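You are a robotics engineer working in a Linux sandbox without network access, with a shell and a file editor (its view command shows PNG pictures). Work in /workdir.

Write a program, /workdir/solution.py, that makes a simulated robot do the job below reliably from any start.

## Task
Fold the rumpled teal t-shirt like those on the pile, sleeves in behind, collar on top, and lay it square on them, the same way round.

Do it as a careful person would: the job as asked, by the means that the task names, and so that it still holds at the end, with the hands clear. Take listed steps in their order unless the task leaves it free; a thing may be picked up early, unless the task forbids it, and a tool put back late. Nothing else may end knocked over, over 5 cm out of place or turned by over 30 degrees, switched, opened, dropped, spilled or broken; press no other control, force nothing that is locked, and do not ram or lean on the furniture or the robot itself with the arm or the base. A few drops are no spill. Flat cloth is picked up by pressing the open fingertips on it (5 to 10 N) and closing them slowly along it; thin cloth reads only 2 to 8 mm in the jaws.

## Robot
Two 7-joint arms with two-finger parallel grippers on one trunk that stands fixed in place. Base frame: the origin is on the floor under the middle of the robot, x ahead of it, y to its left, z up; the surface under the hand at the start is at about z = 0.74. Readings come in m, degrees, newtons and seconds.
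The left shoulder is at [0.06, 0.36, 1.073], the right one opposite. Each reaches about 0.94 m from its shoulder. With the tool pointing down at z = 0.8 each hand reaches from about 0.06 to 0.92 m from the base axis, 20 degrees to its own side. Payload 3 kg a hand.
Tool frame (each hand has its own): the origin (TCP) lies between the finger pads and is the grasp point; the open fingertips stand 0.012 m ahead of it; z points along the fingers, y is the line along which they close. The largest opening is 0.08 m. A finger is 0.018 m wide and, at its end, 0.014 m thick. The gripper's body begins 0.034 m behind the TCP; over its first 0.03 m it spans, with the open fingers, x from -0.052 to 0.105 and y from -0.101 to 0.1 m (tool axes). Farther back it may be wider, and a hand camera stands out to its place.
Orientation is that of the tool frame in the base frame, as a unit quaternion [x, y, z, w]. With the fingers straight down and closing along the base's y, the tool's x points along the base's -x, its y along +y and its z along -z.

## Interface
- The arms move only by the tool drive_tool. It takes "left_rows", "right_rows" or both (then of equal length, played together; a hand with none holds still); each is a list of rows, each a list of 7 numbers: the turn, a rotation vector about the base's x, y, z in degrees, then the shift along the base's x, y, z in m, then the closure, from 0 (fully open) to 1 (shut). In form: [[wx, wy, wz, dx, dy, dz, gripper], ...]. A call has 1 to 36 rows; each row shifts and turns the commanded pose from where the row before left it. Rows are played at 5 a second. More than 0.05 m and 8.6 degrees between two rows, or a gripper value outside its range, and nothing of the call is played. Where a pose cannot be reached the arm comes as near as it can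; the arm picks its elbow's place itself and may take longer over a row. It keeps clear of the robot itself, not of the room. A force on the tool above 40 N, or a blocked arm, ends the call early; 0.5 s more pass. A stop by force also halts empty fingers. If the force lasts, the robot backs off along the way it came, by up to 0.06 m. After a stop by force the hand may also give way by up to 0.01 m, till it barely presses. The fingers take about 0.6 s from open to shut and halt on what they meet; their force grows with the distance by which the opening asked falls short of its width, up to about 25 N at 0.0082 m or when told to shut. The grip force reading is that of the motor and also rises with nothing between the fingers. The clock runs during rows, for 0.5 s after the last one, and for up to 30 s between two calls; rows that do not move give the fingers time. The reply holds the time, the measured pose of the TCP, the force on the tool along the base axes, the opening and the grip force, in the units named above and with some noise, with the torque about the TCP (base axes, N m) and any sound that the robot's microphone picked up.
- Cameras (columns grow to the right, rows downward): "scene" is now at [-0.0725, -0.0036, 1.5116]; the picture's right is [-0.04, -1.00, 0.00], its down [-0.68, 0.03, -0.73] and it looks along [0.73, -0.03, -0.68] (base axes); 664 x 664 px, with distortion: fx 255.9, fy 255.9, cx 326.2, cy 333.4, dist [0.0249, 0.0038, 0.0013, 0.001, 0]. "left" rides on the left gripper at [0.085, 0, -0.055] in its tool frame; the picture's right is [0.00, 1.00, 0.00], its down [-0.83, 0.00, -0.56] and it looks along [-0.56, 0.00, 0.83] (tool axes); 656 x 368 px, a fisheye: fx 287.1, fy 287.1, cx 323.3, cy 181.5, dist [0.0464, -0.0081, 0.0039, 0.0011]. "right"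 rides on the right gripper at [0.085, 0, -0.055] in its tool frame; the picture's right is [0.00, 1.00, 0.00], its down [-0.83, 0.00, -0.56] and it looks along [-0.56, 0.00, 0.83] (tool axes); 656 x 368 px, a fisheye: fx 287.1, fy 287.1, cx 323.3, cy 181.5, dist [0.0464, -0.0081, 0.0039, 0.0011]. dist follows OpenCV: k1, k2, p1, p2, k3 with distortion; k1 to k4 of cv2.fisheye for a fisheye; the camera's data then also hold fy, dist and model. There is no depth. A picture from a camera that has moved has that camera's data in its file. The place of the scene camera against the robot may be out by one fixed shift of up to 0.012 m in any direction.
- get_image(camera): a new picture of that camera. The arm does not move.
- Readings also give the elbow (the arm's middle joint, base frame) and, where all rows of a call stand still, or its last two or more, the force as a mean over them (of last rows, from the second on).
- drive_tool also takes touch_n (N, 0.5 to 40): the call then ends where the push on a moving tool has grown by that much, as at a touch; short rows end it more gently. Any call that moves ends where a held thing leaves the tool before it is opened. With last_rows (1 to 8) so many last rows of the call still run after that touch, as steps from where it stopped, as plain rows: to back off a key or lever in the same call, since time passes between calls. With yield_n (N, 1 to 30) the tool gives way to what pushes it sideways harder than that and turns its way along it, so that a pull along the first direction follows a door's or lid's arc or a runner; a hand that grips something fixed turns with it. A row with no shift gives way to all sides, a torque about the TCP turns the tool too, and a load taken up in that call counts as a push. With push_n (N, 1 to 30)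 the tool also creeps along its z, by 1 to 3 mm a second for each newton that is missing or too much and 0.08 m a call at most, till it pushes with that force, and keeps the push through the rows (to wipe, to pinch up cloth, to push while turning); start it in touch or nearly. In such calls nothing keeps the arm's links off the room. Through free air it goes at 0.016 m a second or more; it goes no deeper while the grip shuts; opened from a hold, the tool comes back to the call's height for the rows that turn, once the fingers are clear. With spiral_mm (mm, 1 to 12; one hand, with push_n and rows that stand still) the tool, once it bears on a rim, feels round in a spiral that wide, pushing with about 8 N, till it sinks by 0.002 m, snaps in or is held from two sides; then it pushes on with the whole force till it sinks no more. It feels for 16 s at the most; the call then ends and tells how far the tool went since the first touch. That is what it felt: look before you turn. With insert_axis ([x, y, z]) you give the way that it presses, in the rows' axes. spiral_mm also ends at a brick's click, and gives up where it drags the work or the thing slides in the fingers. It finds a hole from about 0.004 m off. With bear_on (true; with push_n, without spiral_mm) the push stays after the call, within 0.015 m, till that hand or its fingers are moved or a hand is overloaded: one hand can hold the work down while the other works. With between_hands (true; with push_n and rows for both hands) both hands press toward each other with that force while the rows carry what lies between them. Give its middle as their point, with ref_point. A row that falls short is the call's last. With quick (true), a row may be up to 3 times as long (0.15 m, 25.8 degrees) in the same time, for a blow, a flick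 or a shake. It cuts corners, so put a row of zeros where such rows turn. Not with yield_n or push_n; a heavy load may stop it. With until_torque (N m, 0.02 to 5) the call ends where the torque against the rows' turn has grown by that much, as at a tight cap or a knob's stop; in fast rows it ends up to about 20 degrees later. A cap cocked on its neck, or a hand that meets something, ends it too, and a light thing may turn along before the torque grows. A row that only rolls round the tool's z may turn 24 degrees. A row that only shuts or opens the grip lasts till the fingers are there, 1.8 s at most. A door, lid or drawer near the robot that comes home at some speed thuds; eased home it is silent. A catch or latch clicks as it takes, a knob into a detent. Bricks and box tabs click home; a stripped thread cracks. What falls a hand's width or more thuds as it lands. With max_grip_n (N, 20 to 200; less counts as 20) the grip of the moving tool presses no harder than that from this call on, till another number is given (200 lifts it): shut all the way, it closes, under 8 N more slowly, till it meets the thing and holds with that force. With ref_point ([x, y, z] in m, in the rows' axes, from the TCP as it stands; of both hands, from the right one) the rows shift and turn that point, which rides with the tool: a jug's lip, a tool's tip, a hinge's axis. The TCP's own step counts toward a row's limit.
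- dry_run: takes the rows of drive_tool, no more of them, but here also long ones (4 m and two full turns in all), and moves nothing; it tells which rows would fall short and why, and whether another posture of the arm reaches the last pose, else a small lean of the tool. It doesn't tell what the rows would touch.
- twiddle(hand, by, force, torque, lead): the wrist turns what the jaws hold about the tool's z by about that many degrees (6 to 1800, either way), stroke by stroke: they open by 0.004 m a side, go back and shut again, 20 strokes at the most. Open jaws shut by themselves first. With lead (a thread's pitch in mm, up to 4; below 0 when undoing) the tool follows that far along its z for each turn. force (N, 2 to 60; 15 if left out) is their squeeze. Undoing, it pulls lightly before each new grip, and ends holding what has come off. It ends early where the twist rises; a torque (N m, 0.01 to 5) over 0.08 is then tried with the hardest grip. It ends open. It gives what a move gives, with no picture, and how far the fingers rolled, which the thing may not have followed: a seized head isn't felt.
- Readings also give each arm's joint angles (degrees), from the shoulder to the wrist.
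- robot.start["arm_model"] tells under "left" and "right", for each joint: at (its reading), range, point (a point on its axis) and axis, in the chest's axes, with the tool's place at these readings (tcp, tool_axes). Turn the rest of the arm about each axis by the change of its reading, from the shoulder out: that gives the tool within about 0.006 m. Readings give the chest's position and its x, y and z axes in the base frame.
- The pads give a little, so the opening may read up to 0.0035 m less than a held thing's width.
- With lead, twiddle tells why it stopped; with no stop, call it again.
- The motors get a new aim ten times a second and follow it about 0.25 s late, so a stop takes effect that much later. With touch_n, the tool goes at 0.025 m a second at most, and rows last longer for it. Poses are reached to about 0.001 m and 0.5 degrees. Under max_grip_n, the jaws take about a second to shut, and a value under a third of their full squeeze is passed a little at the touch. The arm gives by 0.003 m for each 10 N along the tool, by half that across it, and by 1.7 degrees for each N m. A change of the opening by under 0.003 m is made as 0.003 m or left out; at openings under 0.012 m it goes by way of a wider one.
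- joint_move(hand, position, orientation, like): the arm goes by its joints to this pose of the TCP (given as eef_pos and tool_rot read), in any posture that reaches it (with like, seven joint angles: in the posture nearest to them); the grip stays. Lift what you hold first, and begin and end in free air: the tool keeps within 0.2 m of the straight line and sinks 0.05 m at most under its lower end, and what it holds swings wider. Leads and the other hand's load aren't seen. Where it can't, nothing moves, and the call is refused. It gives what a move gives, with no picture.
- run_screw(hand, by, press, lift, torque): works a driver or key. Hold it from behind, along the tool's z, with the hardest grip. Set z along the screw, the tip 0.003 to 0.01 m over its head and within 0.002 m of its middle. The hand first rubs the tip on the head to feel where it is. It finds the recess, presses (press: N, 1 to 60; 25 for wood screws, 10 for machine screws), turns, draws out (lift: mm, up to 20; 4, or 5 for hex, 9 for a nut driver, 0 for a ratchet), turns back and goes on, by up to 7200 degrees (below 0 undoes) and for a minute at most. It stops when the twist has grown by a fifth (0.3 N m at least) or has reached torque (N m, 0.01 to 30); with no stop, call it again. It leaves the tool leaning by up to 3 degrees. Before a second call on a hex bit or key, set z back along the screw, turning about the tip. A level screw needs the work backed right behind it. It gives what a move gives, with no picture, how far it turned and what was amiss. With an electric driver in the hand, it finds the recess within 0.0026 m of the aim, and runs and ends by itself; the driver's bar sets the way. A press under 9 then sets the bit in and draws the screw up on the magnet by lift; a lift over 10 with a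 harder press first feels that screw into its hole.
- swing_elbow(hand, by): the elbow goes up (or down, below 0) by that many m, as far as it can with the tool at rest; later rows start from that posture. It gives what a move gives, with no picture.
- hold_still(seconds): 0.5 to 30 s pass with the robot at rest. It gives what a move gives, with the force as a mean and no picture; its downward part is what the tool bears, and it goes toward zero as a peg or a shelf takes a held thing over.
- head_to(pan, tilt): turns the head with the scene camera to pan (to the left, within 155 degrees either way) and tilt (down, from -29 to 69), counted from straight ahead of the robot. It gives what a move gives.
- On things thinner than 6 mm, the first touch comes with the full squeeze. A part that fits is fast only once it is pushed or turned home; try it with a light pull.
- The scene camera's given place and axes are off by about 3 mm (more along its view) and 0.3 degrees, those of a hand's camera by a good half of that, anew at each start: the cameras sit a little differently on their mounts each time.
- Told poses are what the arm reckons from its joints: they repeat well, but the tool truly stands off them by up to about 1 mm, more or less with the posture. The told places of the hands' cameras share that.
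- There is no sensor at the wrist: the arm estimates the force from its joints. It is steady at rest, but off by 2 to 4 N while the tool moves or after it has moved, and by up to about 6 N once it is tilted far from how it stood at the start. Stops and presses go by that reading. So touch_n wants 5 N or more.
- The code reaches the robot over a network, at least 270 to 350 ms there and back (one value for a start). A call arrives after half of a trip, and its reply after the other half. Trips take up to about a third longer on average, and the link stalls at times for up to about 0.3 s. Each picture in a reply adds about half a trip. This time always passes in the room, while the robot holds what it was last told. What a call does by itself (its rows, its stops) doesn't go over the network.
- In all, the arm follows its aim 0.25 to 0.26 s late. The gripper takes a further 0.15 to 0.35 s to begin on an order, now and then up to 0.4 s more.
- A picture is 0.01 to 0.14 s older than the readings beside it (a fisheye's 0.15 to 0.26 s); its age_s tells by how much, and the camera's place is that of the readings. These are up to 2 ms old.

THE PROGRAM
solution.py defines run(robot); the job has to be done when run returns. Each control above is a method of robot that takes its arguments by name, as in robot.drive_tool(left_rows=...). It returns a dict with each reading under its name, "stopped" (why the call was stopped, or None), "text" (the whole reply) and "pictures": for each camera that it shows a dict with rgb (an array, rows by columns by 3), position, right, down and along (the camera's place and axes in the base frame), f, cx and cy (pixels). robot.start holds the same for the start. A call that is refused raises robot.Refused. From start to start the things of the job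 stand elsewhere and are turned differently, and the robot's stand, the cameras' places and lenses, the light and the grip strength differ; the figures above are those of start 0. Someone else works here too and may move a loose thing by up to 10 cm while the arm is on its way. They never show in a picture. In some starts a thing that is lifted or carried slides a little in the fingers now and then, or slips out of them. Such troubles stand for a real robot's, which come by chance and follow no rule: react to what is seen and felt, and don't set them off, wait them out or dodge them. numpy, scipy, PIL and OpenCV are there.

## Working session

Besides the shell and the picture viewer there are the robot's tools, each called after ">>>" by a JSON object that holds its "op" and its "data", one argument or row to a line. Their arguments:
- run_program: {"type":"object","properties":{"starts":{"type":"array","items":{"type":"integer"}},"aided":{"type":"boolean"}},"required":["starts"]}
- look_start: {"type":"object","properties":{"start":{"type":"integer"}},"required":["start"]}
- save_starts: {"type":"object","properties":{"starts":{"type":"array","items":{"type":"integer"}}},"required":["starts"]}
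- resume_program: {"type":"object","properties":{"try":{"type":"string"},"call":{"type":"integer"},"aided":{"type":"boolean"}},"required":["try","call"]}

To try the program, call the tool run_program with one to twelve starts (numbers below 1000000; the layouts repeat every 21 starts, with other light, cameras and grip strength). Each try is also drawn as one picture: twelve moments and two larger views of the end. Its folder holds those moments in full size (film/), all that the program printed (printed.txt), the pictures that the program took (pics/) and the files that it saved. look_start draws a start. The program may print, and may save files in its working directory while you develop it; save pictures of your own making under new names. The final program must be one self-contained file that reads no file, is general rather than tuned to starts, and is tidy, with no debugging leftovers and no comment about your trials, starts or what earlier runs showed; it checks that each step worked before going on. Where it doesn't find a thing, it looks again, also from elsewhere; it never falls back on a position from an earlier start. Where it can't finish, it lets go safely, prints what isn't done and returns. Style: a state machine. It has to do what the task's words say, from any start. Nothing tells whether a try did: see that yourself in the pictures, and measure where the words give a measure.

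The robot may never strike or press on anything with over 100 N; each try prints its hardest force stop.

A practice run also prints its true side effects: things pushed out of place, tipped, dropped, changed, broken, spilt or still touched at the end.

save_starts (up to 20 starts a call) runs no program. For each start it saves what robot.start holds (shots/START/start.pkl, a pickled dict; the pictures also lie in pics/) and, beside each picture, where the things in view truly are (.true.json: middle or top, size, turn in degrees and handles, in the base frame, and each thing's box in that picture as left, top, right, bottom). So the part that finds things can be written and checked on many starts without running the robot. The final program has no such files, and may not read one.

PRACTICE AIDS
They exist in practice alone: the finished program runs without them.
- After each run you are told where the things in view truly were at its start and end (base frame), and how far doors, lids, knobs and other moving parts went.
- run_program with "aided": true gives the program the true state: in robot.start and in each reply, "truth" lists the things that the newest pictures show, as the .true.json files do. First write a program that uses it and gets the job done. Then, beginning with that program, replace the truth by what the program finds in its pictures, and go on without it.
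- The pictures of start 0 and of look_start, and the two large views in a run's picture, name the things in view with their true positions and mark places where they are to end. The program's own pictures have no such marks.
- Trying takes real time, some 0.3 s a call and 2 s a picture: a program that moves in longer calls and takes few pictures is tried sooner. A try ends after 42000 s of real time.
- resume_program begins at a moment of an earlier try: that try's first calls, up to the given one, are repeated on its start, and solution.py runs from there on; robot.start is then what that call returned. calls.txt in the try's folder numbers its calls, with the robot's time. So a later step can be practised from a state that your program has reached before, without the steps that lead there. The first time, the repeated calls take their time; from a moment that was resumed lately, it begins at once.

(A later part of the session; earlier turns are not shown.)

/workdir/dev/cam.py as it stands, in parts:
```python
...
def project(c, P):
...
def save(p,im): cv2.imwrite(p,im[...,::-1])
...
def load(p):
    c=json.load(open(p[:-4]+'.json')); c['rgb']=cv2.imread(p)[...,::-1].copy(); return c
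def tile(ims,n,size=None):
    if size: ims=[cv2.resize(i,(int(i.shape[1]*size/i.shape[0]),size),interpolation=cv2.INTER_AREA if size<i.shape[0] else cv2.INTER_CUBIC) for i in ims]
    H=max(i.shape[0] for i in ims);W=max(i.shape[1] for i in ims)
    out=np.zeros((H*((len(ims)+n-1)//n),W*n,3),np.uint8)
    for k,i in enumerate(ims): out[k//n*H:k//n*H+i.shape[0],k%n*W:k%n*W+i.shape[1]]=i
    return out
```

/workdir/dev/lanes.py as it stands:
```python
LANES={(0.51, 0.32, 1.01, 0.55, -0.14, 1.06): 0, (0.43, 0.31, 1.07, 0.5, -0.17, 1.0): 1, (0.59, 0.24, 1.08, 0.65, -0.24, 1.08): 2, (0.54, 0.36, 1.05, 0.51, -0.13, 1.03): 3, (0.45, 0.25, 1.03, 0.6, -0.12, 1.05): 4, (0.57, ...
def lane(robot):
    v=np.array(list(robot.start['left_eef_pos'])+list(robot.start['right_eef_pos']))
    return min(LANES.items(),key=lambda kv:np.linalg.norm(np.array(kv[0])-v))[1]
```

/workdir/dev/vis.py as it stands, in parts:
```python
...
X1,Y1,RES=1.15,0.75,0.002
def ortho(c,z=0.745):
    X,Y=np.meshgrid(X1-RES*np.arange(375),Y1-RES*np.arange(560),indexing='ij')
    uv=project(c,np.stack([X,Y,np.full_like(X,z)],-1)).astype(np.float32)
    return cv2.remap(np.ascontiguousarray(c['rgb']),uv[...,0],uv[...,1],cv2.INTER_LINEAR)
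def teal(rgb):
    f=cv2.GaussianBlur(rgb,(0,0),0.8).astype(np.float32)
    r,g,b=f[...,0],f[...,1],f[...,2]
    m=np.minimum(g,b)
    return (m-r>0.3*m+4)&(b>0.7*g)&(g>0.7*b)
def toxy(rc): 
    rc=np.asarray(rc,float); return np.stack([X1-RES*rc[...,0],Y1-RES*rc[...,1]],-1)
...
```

```bash
cd /workdir/dev
python3 -c "
from cam import *
ims=[];im2=[]
for k in range(12):
    d=f'../runs/004_start{k}/pics/'
    c=load(sorted(glob.glob(d+'*scene.png'))[-1])
    ys=np.arange(0.3,-0.1,-0.0015); zs=np.arange(1.4,0.75,-0.0015)
    Z,Y=np.meshgrid(zs,ys,indexing='ij'); uv=project(c,np.stack([np.full_like(Z,0.62),Y,Z],-1)).astype(np.float32)
    ims.append(cv2.remap(c['rgb'],uv[...,0],uv[...,1],cv2.INTER_CUBIC))
    im2.append(load(sorted(glob.glob(d+'*right.png'))[-1])['rgb'])
a=tile(ims,6); b=tile(im2[:3],3); b=cv2.resize(b,(a.shape[1],int(b.shape[0]*a.shape[1]/b.shape[1])))
save('o.png',np.vstack([a,b]))
"
```

```text
(no output)
```

View /workdir/dev/o.png

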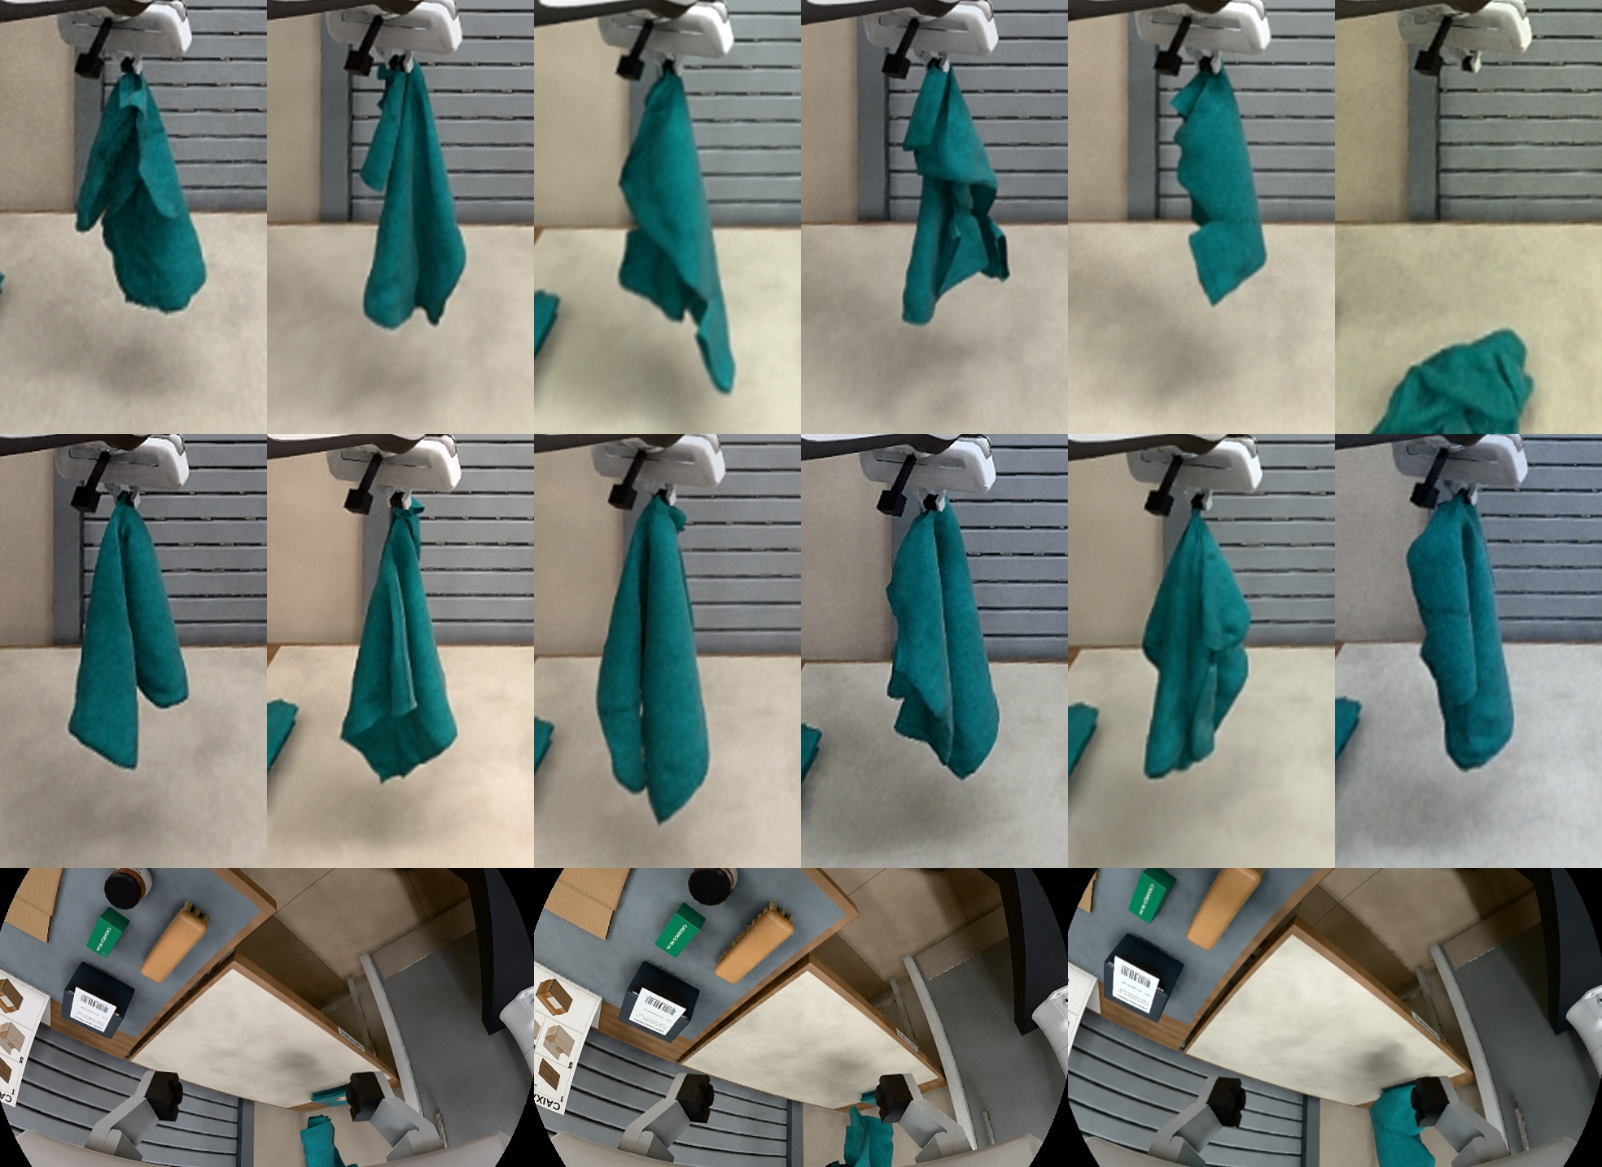

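```bash
cd /workdir/dev; cat > lib.py <<'E'
import time, json
import numpy as np, cv2
from scipy.spatial.transform import Rotation as Rot

DOWN = Rot.from_quat([0, 1, 0, 0])
HANDS=('left','right'); SIDE={'left':1,'right':-1}; OTHER={'left':'right','right':'left'}
SHOULDER={h:np.array([0.06,0.36*SIDE[h],1.073]) for h in HANDS}
LOG=open('log.txt','w')
def log(*a): print(*a,file=LOG,flush=True)
def unit(a): a=np.radians(a); return np.array([np.cos(a),np.sin(a)])
def angle(v): return float(np.degrees(np.arctan2(v[1],v[0])))
def wrap(a): return (a+180)%360-180
def tool(yaw=0.0, tilt=0.0, heading=None):
    h = np.radians(yaw if heading is None else heading)
    lean = Rot.from_rotvec(np.radians(tilt) * np.array([np.sin(h), -np.cos(h), 0]))
    return lean * Rot.from_euler('z', yaw, degrees=True) * DOWN
def span(h,p,R):
    z=R.apply([0,0,1]); d=np.asarray(p)-0.207*z-SHOULDER[h]; a=d@z
    return np.hypot(a,np.linalg.norm(d-a*z)-0.088)
def heading(h,p): return angle(np.asarray(p)[:2]-SHOULDER[h][:2])
def pose(h,p,yaw,g=None,most=60):
    for t in range(0,most+1,2):
        R=tool(yaw,t,heading(h,p))
        if span(h,p,R)<0.695: break
    return (np.array(p,float),R,g)
def pinch_rot(h,p,want,near,dev=90):
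    """want: yaw (mod 180); near: preferred yaw"""
    best=None; P=[p[0],p[1],0.755]
    for base in (want,want+180):
      for d in range(-dev,dev+1,5):
        yaw=near+wrap(base+d-near)
        if not -190<SIDE[h]*(yaw-heading(h,p))<100: continue
        for t in range(0,21,2):
            if span(h,P,tool(yaw,t))<0.703:
                c=abs(d)+0.4*abs(yaw-near)+0.5*t
                if best is None or c<best[0]: best=(c,yaw,t)
                break
    return None if best is None else best[1:]

class Bot:
    def __init__(s, robot):
        s.r = robot; s.last = robot.start
        s.grip = {h: (0.0 if s.last[h+'_grip_width'] > 0.07 else 1.0 if s.last[h+'_grip_width'] < 0.02 else 1-s.last[h+'_grip_width']/0.08) for h in HANDS}
        s.t0=time.time(); s.n=0; s.calls=0
    def pos(s,h): return np.array(s.last[h+'_eef_pos'],float)
    def rot(s,h): return Rot.from_quat(s.last[h+'_tool_rot'])
    def width(s,h): return s.last[h+'_grip_width']
    def force(s,h): return np.array(s.last[h+'_ft_force'],float)
    def log(s,tag):
        L=s.last
        log('%-8s c%d t=%.1f r=%.0f'%(tag,s.calls,L['time'],time.time()-s.t0),' '.join('%s%s F%s w%.1f'%(h[0],np.round(L[h+'_eef_pos'],3).tolist(),np.round(L[h+'_ft_force']).astype(int).tolist(),1000*L[h+'_grip_width']) for h in HANDS).replace(', ',','),(L['stopped'] or '')[:110])
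    def things(s):
        t=s.last.get('truth') or []
        return t['things'] if isinstance(t,dict) else t
    def drive(s,rows,**kw):
        n=len(next(iter(rows.values())))
        for i in range(0,n,36):
            s.last=s.r.drive_tool(**{h+'_rows':[list(map(float,x)) for x in rows[h][i:i+36]] for h in rows},**kw); s.calls+=1
            if s.last['stopped']: break
        for h in rows: s.grip[h]=float(rows[h][-1][6])
        return s.last
    def path(s,ways,step=0.049,turn=8.4,tail=0,**kw):
        cur={h:(s.pos(h),s.rot(h),s.grip[h]) for h in ways}
        rows={h:[] for h in ways}
        for i in range(len(next(iter(ways.values())))):
            st=step[i] if hasattr(step,'__len__') else step
            tg={};n=1
            for h in ways:
                w=list(ways[h][i])+[None,None,None]
                p=cur[h][0] if w[0] is None else np.array(w[0],float); R=cur[h][1] if w[1] is None else w[1]; g=cur[h][2] if w[2] is None else w[2]
                tg[h]=(p,R,g)
                n=max(n,np.linalg.norm(p-cur[h][0])/st,np.degrees((R*cur[h][1].inv()).magnitude())/turn)
            n=int(np.ceil(n-1e-9))
            for h in ways:
                dp=(tg[h][0]-cur[h][0])/n; dr=(tg[h][1]*cur[h][1].inv()).as_rotvec(degrees=True)/n
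                for k in range(n): rows[h].append([*dr,*dp,tg[h][2]])
            cur=tg
        for h in ways: rows[h]+=[[0]*6+[cur[h][2]]]*tail
        s.drive(rows,**kw)
        if 'touch_n' not in kw:
            for h in ways:
                e=np.linalg.norm(s.pos(h)-cur[h][0])
                if e>0.012: log('   MISS',h,round(e,3),np.round(cur[h][0],3),s.last['text'][:200].split('time:')[0],np.round(s.last[h+'_joint angles']))
        return s.last
    def go(s,h,p=None,R=None,g=None,**kw): return s.path({h:[(p,R,g)]},**kw)
    def pic(s,c,tag=''):
        r=s.r.get_image(camera=c); s.calls+=1
        p=r['pictures'][c]; s.n+=1
        t=r.get('truth') or []; t=t['things'] if isinstance(t,dict) else t
        name='p%02d_%s_%s'%(s.n,tag,c)
        cv2.imwrite(name+'.png',p['rgb'][...,::-1])
        json.dump({**{k:(v.tolist() if hasattr(v,'tolist') else v) for k,v in p.items() if k!='rgb'},'truth':[o for o in t if 'shirt' in o['name']],'call':s.calls,
                   'hands':{h:s.pos(h).tolist() for h in HANDS}},open(name+'.json','w'))
        return p
E
cat > e3.py <<'E'
def find_tip(mask,origin,inset=0.02):
    P=toxy(np.argwhere(mask)); tip=P[np.argmax(np.linalg.norm(P-origin,axis=1))]
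    return corner_grip(P,tip,inset)
def corner_grip(P,tip,inset=0.02):
    d=P[np.linalg.norm(P-tip,axis=1)<0.04].mean(0)-tip; d/=np.linalg.norm(d)
    return tip+inset*d,d
def shirt_mask(pic,pile,z=0.745):
    rgb=pic['rgb'].copy()
    m=teal(ortho(pic,z))
    G=toxy(np.moveaxis(np.indices(m.shape),0,-1))
    m&=~((np.abs(G[...,0]-pile[0])<0.15)&(G[...,1]>pile[1]-0.10)); m&=G[...,1]>pile[1]-0.80
    m=cv2.morphologyEx(m.astype(np.uint8),cv2.MORPH_OPEN,np.ones((3,3)))
    n,l,st,ce=cv2.connectedComponentsWithStats(m)
    return l==1+np.argmax(st[1:,4])
def close_rows(g0,n,dz):
    return [[0,0,0,0,0,-dz if i==0 else -0.0002,g0+(1-g0)*min(1,(i+1)/n)] for i in range(n+1)]
def pinch(b,T,opening,n,dz,above=0.78):
    """T: hand -> (xy, inward dir, near yaw)"""
    g0=1-opening/0.08; ways={}
    for h,(p,d,near) in T.items():
        r=pinch_rot(h,p,angle(d),near); log('  pinch',h,np.round(p,3),round(angle(d)),r)
        R=tool(*r); ways[h]=[([*p,above+0.04],R,g0),([*p,above],)]
    b.path(ways); b.log('above')
    if len(T)==1:
        k=int((above-0.745)/0.005)
        b.drive({h:[[0,0,0,0,0,-0.005,g0]]*k+close_rows(g0,n,dz)},touch_n=6,last_rows=n+1)
    else:
        for h in T:
            b.drive({h:[[0,0,0,0,0,-0.005,g0]]*int((above-0.745)/0.005)},touch_n=6); b.log('touch')
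        b.drive({h:close_rows(g0,n,dz) for h in T})
    b.log('shut')
    return all(b.width(h)>0.0008 for h in T)
def run(robot):
    b=Bot(robot); k=lane(robot)
    T=[o for o in b.things() if 'neck' in o][0]
    br=[o for o in b.things() if 'brush' in o['name']][0]['centre']
    pile=np.array([br[0]+0.218,br[1]+0.862]); edge=pile[0]-0.25; yc=pile[1]-0.42
    OP,N,DZ=[(0.05,5,0.002),(0.05,3,0.002),(0.04,4,0.001),(0.06,4,0.003)][k%4]
    log('lane',k,'pile',pile,OP,N,DZ)
    b.last=robot.head_to(pan=5,tilt=40); b.calls+=1
    rest={h:pose(h,[0.52,yc+SIDE[h]*0.38,1.0],-SIDE[h]*60,0) for h in HANDS}
    lookpose=([edge+0.13,yc,1.1],tool(0,-8),0)
    b.path({'left':[lookpose],'right':[rest['right']]})
    m=shirt_mask(b.pic('left','heap'),pile,0.752); P=toxy(np.argwhere(m)); c=P.mean(0)
    a=angle(np.array(T['neck'][:2])-c)+30*k
    tip=P[np.argmax((P-c)@unit(a))]; p,d=corner_grip(P,tip)
    A='left' if p[1]>0.03 else 'right'
    if A=='right': b.path({'left':[rest['left']],'right':[pose('right',[*p,0.95],angle(p-SHOULDER['right'][:2]))]})
    for _ in range(3):
        if pinch(b,{A:(p,d,-SIDE[A]*60)},0.06,N,DZ,0.79): break
        p=p+0.01*d
    xl=edge+0.13
    for cycle in range(2):
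        B=OTHER[A]; s=SIDE[A]
        up=b.pos(A)+[0,0,0.15]; upB=b.pos(B)+[0,-s*0.03,0.08]
        ya=-s*70
        b.path({A:[(b.pos(A)+[0,0,0.02],),(up,),pose(A,[xl,yc-s*0.13,1.27],ya),pose(A,[xl,yc+s*0.16,0.9],ya),pose(A,[xl,yc+s*0.29,0.80],ya)],
                B:[(b.pos(B)+[0,0,0.005],None,0),(upB,),pose(B,[0.5,yc-s*0.42,1.0],s*70),pose(B,[0.55,yc-s*0.3,1.03],s*80),pose(B,[xl,yc-s*0.2,1.03],s*90)]},step=[0.007,.049,.049,.049,.049])
        b.log('laid')
        for _ in range(3):
            m=shirt_mask(b.pic(B,'tip'),pile); p,d=find_tip(m,b.pos(A)[:2])
            L=np.linalg.norm(b.pos(A)-[*p,0.75]); log('  length',round(L,3))
            if pinch(b,{B:(p,d,s*80)},OP,N,DZ): break
            b.go(B,*pose(B,[xl,yc-s*0.2,1.03],s*90,0))
        A=B
    for cycle in range(3):
        def both(x,z,L): return {h:pose(h,[x,yc+SIDE[h]*L/2,z],-SIDE[h]*(70 if x<0.7 else 45)) for h in HANDS}
        def seq(*W): return {h:[w[h] for w in W] for h in HANDS}
        L0=L-0.03
        b.path(seq({h:(b.pos(h)+[0,0,0.1],) for h in HANDS},both(edge-0.06,1.15,L0))); b.log('up')
        for h in HANDS: log('   F0',b.force(h))
        b.drive({h:[[0,0,0,0,SIDE[h]*0.005,0,1]]*16 for h in HANDS},touch_n=5); b.log('taut')
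        L=np.linalg.norm(b.pos('left')-b.pos('right')); log('  L',round(L0,3),round(L,3)); L-=0.008
        b.pic('scene','hang')
        xf=0.86
        b.path(seq(both(edge-0.1,0.85,L),both(edge,0.79,L),both(xf-0.08,0.79,L),{h:([xf,yc+SIDE[h]*L/2,0.775],tool(heading(h,[xf,yc+SIDE[h]*L/2])-SIDE[h]*15,18)) for h in HANDS})); b.log('dragged')
        held={h:b.pos(h)[:2] for h in HANDS}
        b.path({'left':[(b.pos('left')+[0,0,0.004],None,0.3),(b.pos('left')+[0,0.02,0.1],),lookpose],'right':[(b.pos('right')+[0,0,0.004],None,0.3),(b.pos('right')+[0,-0.02,0.1],),rest['right']]},step=[0.001,.049,.049]); b.log('look')
        m=shirt_mask(b.pic('left','flat'),pile); P=toxy(np.argwhere(m)); log('  area',m.sum()*RES**2)
        b.pic('scene','flat')
        if cycle==1: break
        P=P[P[:,0]>edge+0.005]
        tip=P[np.argmin(P[:,0])]
        low=P[P[:,0]<tip[0]+0.05]; wide=np.ptp(low[:,1]); log('  wide',wide)
        if wide>0.22:
            tips={h:P[np.argmax(P@[-1,SIDE[h]*0.7])] for h in HANDS}
        else:
            h='left' if tip[1]>yc else 'right'; o=OTHER[h]
            tips={h:tip,o:P[np.argmax(P@[0.4,SIDE[o]])]}
        G={h:corner_grip(P,tips[h]) for h in HANDS}
        L=np.linalg.norm(G['left'][0]-G['right'][0])
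        if not pinch(b,{h:(*G[h],-SIDE[h]*50) for h in HANDS},OP,N,DZ): log('FAILED pinch'); break
    b.log('end')
E
cat lib.py vis.py lanes.py e3.py > ../solution.py
cat > fake.py <<'E'
"""kinematic stand-in for the robot: catches crashes, row limits and reach"""
import pickle,sys,numpy as np,os,json
from scipy.spatial.transform import Rotation as Rot
class Fake:
    class Refused(Exception): pass
    def __init__(s,k):
        s.start=pickle.load(open(f'/workdir/shots/{k}/start.pkl','rb')); s.start['truth']=json.load(open(f'/workdir/shots/{k}/pics/000_scene.true.json'))['things']
        s.st=dict(s.start)
    def head_to(s,pan,tilt): return dict(s.st)
    def hold_still(s,seconds): s.st['time']+=seconds+.35; return dict(s.st)
    def get_image(s,camera): s.st['time']+=0.45; return {**s.st,'pictures':{camera:s.start['pictures']['left' if camera!='scene' else camera]}}
    def drive_tool(s,**kw):
        for h in ('left','right'):
            rows=kw.get(h+'_rows')
            if not rows: continue
            assert len(rows)<=36
            p=np.array(s.st[h+'_eef_pos']); R=Rot.from_quat(s.st[h+'_tool_rot']); q=3 if kw.get('quick') else 1; worst=0
            for r in rows:
                assert np.linalg.norm(r[:3])<=8.6*q and np.linalg.norm(r[3:6])<=0.05*q and 0<=r[6]<=1,r
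                p=p+r[3:6]; R=Rot.from_rotvec(r[:3],degrees=True)*R; p[2]=max(p[2],0.754)
                z=R.apply([0,0,1]); d=p-0.207*z-[0.06,0.36 if h=='left' else -0.36,1.073]; a=d@z
                sp=np.hypot(a,np.linalg.norm(d-a*z)-0.088)
                if sp>worst: worst=sp; wp=p
            if worst>0.708: print('REACH',h,round(worst,3),np.round(wp,3))
            s.st[h+'_eef_pos']=p.tolist(); s.st[h+'_tool_rot']=R.as_quat().tolist(); s.st[h+'_grip_width']=max(0.003,0.08*(1-rows[-1][6])); n=len(rows)
        s.st['time']+=0.2*n+1.0
        return dict(s.st)
if __name__=='__main__':
    os.makedirs('/tmp/fk',exist_ok=True); os.chdir('/tmp/fk')
    for k in map(int,sys.argv[1:]):
        ns={}; exec(compile(open('/workdir/solution.py').read(),'solution.py','exec'),ns); f=Fake(k); ns['run'](f); print(k,'time',f.st['time'])
E
python3 fake.py 0 2 3 7; tail -30 /tmp/fk/log.txt | cut -c1-150
```

```text
0 time 84.25000000000003
2 time 81.85000000000002
REACH right 0.734 [ 0.86  -0.023  0.775]
REACH right 0.733 [ 0.86  -0.023  0.776]
3 time 81.45000000000003
7 time 86.05000000000004
shut     c10 t=25.9 r=0 l[0.673,0.111,0.754] F[0,0,0] w3.0 r[0.681,-0.273,0.8] F[0,0,0] w3.0 
laid     c11 t=32.7 r=0 l[0.681,0.307,0.8] F[0,0,0] w3.0 r[0.681,-0.183,1.03] F[0,0,0] w80.0 
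  length 0.425
  pinch right [ 0.706 -0.114] 89 (88.64772562139524, 0)
above    c13 t=35.4 r=0 l[0.681,0.307,0.8] F[0,0,0] w3.0 r[0.706,-0.114,0.78] F[0,0,0] w60.0 
shut     c14 t=38.8 r=0 l[0.681,0.307,0.8] F[0,0,0] w3.0 r[0.706,-0.114,0.754] F[0,0,0] w3.0 
up       c15 t=42.0 r=0 l[0.491,0.214,1.15] F[0,0,0] w3.0 r[0.491,-0.18,1.15] F[0,0,0] w3.0 
   F0 [0. 0. 0.]
   F0 [0. 0. 0.]
taut     c16 t=46.2 r=0 l[0.491,0.294,1.15] F[0,0,0] w3.0 r[0.491,-0.26,1.15] F[0,0,0] w3.0 
  L 0.395 0.555
dragged  c18 t=51.4 r=0 l[0.86,0.29,0.775] F[0,0,0] w3.0 r[0.86,-0.256,0.775] F[0,0,0] w3.0 
look     c19 t=55.6 r=0 l[0.681,0.017,1.1] F[0,0,0] w80.0 r[0.52,-0.363,1.0] F[0,0,0] w80.0 
  area 0.037899999999999996
  wide 0.15399999999999991
  pinch left [0.619 0.019] -19 (-18.991351095121956, 0)
  pinch right [ 0.807 -0.089] 138 (-42.26697585574209, 10)
above    c22 t=60.3 r=0 l[0.619,0.019,0.78] F[0,0,0] w60.0 r[0.807,-0.089,0.78] F[0,0,0] w60.0 
touch    c23 t=62.7 r=0 l[0.619,0.019,0.754] F[0,0,0] w60.0 r[0.807,-0.089,0.78] F[0,0,0] w60.0 
touch    c24 t=65.1 r=0 l[0.619,0.019,0.754] F[0,0,0] w60.0 r[0.807,-0.089,0.754] F[0,0,0] w60.0 
shut     c25 t=67.1 r=0 l[0.619,0.019,0.754] F[0,0,0] w3.0 r[0.807,-0.089,0.754] F[0,0,0] w3.0 
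up       c26 t=71.5 r=0 l[0.491,0.111,1.15] F[0,0,0] w3.0 r[0.491,-0.077,1.15] F[0,0,0] w3.0 
   F0 [0. 0. 0.]
   F0 [0. 0. 0.]
taut     c27 t=75.7 r=0 l[0.491,0.191,1.15] F[0,0,0] w3.0 r[0.491,-0.157,1.15] F[0,0,0] w3.0 
  L 0.187 0.347
dragged  c29 t=81.0 r=1 l[0.86,0.187,0.775] F[0,0,0] w3.0 r[0.86,-0.153,0.775] F[0,0,0] w3.0 
look     c30 t=85.2 r=1 l[0.681,0.017,1.1] F[0,0,0] w80.0 r[0.52,-0.363,1.0] F[0,0,0] w80.0 
  area 0.037899999999999996
end      c32 t=85.2 r=1 l[0.681,0.017,1.1] F[0,0,0] w80.0 r[0.52,-0.363,1.0] F[0,0,0] w80.0 
```

```bash
cd /workdir/dev; python3 - <<'E'
s=open('e3.py').read()
s=s.replace("    for cycle in range(3):\n        def both","    yc=float(np.clip(0.02,yc-0.09,yc))\n    for cycle in range(3):\n        def both")
open('e3.py','w').write(s)
E
cat lib.py vis.py lanes.py e3.py > ../solution.py; python3 fake.py 0 1 2 3 4 5 6 7 8 9 10 11
```

```text
0 time 83.65000000000002
1 time 80.85000000000001
2 time 81.85000000000002
3 time 80.65000000000002
4 time 81.65000000000002
5 time 84.45000000000003
Traceback (most recent call last):
  File "/workdir/dev/fake.py", line 31, in <module>
    ns={}; exec(compile(open('/workdir/solution.py').read(),'solution.py','exec'),ns); f=Fake(k); ns['run'](f); print(k,'time',f.st['time'])
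                                                                                                  ~~~~~~~~~^^^
  File "solution.py", line 190, in run
    if pinch(b,{B:(p,d,s*80)},OP,N,DZ): break
       ~~~~~^^^^^^^^^^^^^^^^^^^^^^^^^^
  File "solution.py", line 149, in pinch
    R=tool(*r); ways[h]=[([*p,above+0.04],R,g0),([*p,above],)]
TypeError: tool() argument after * must be an iterable, not NoneType
```

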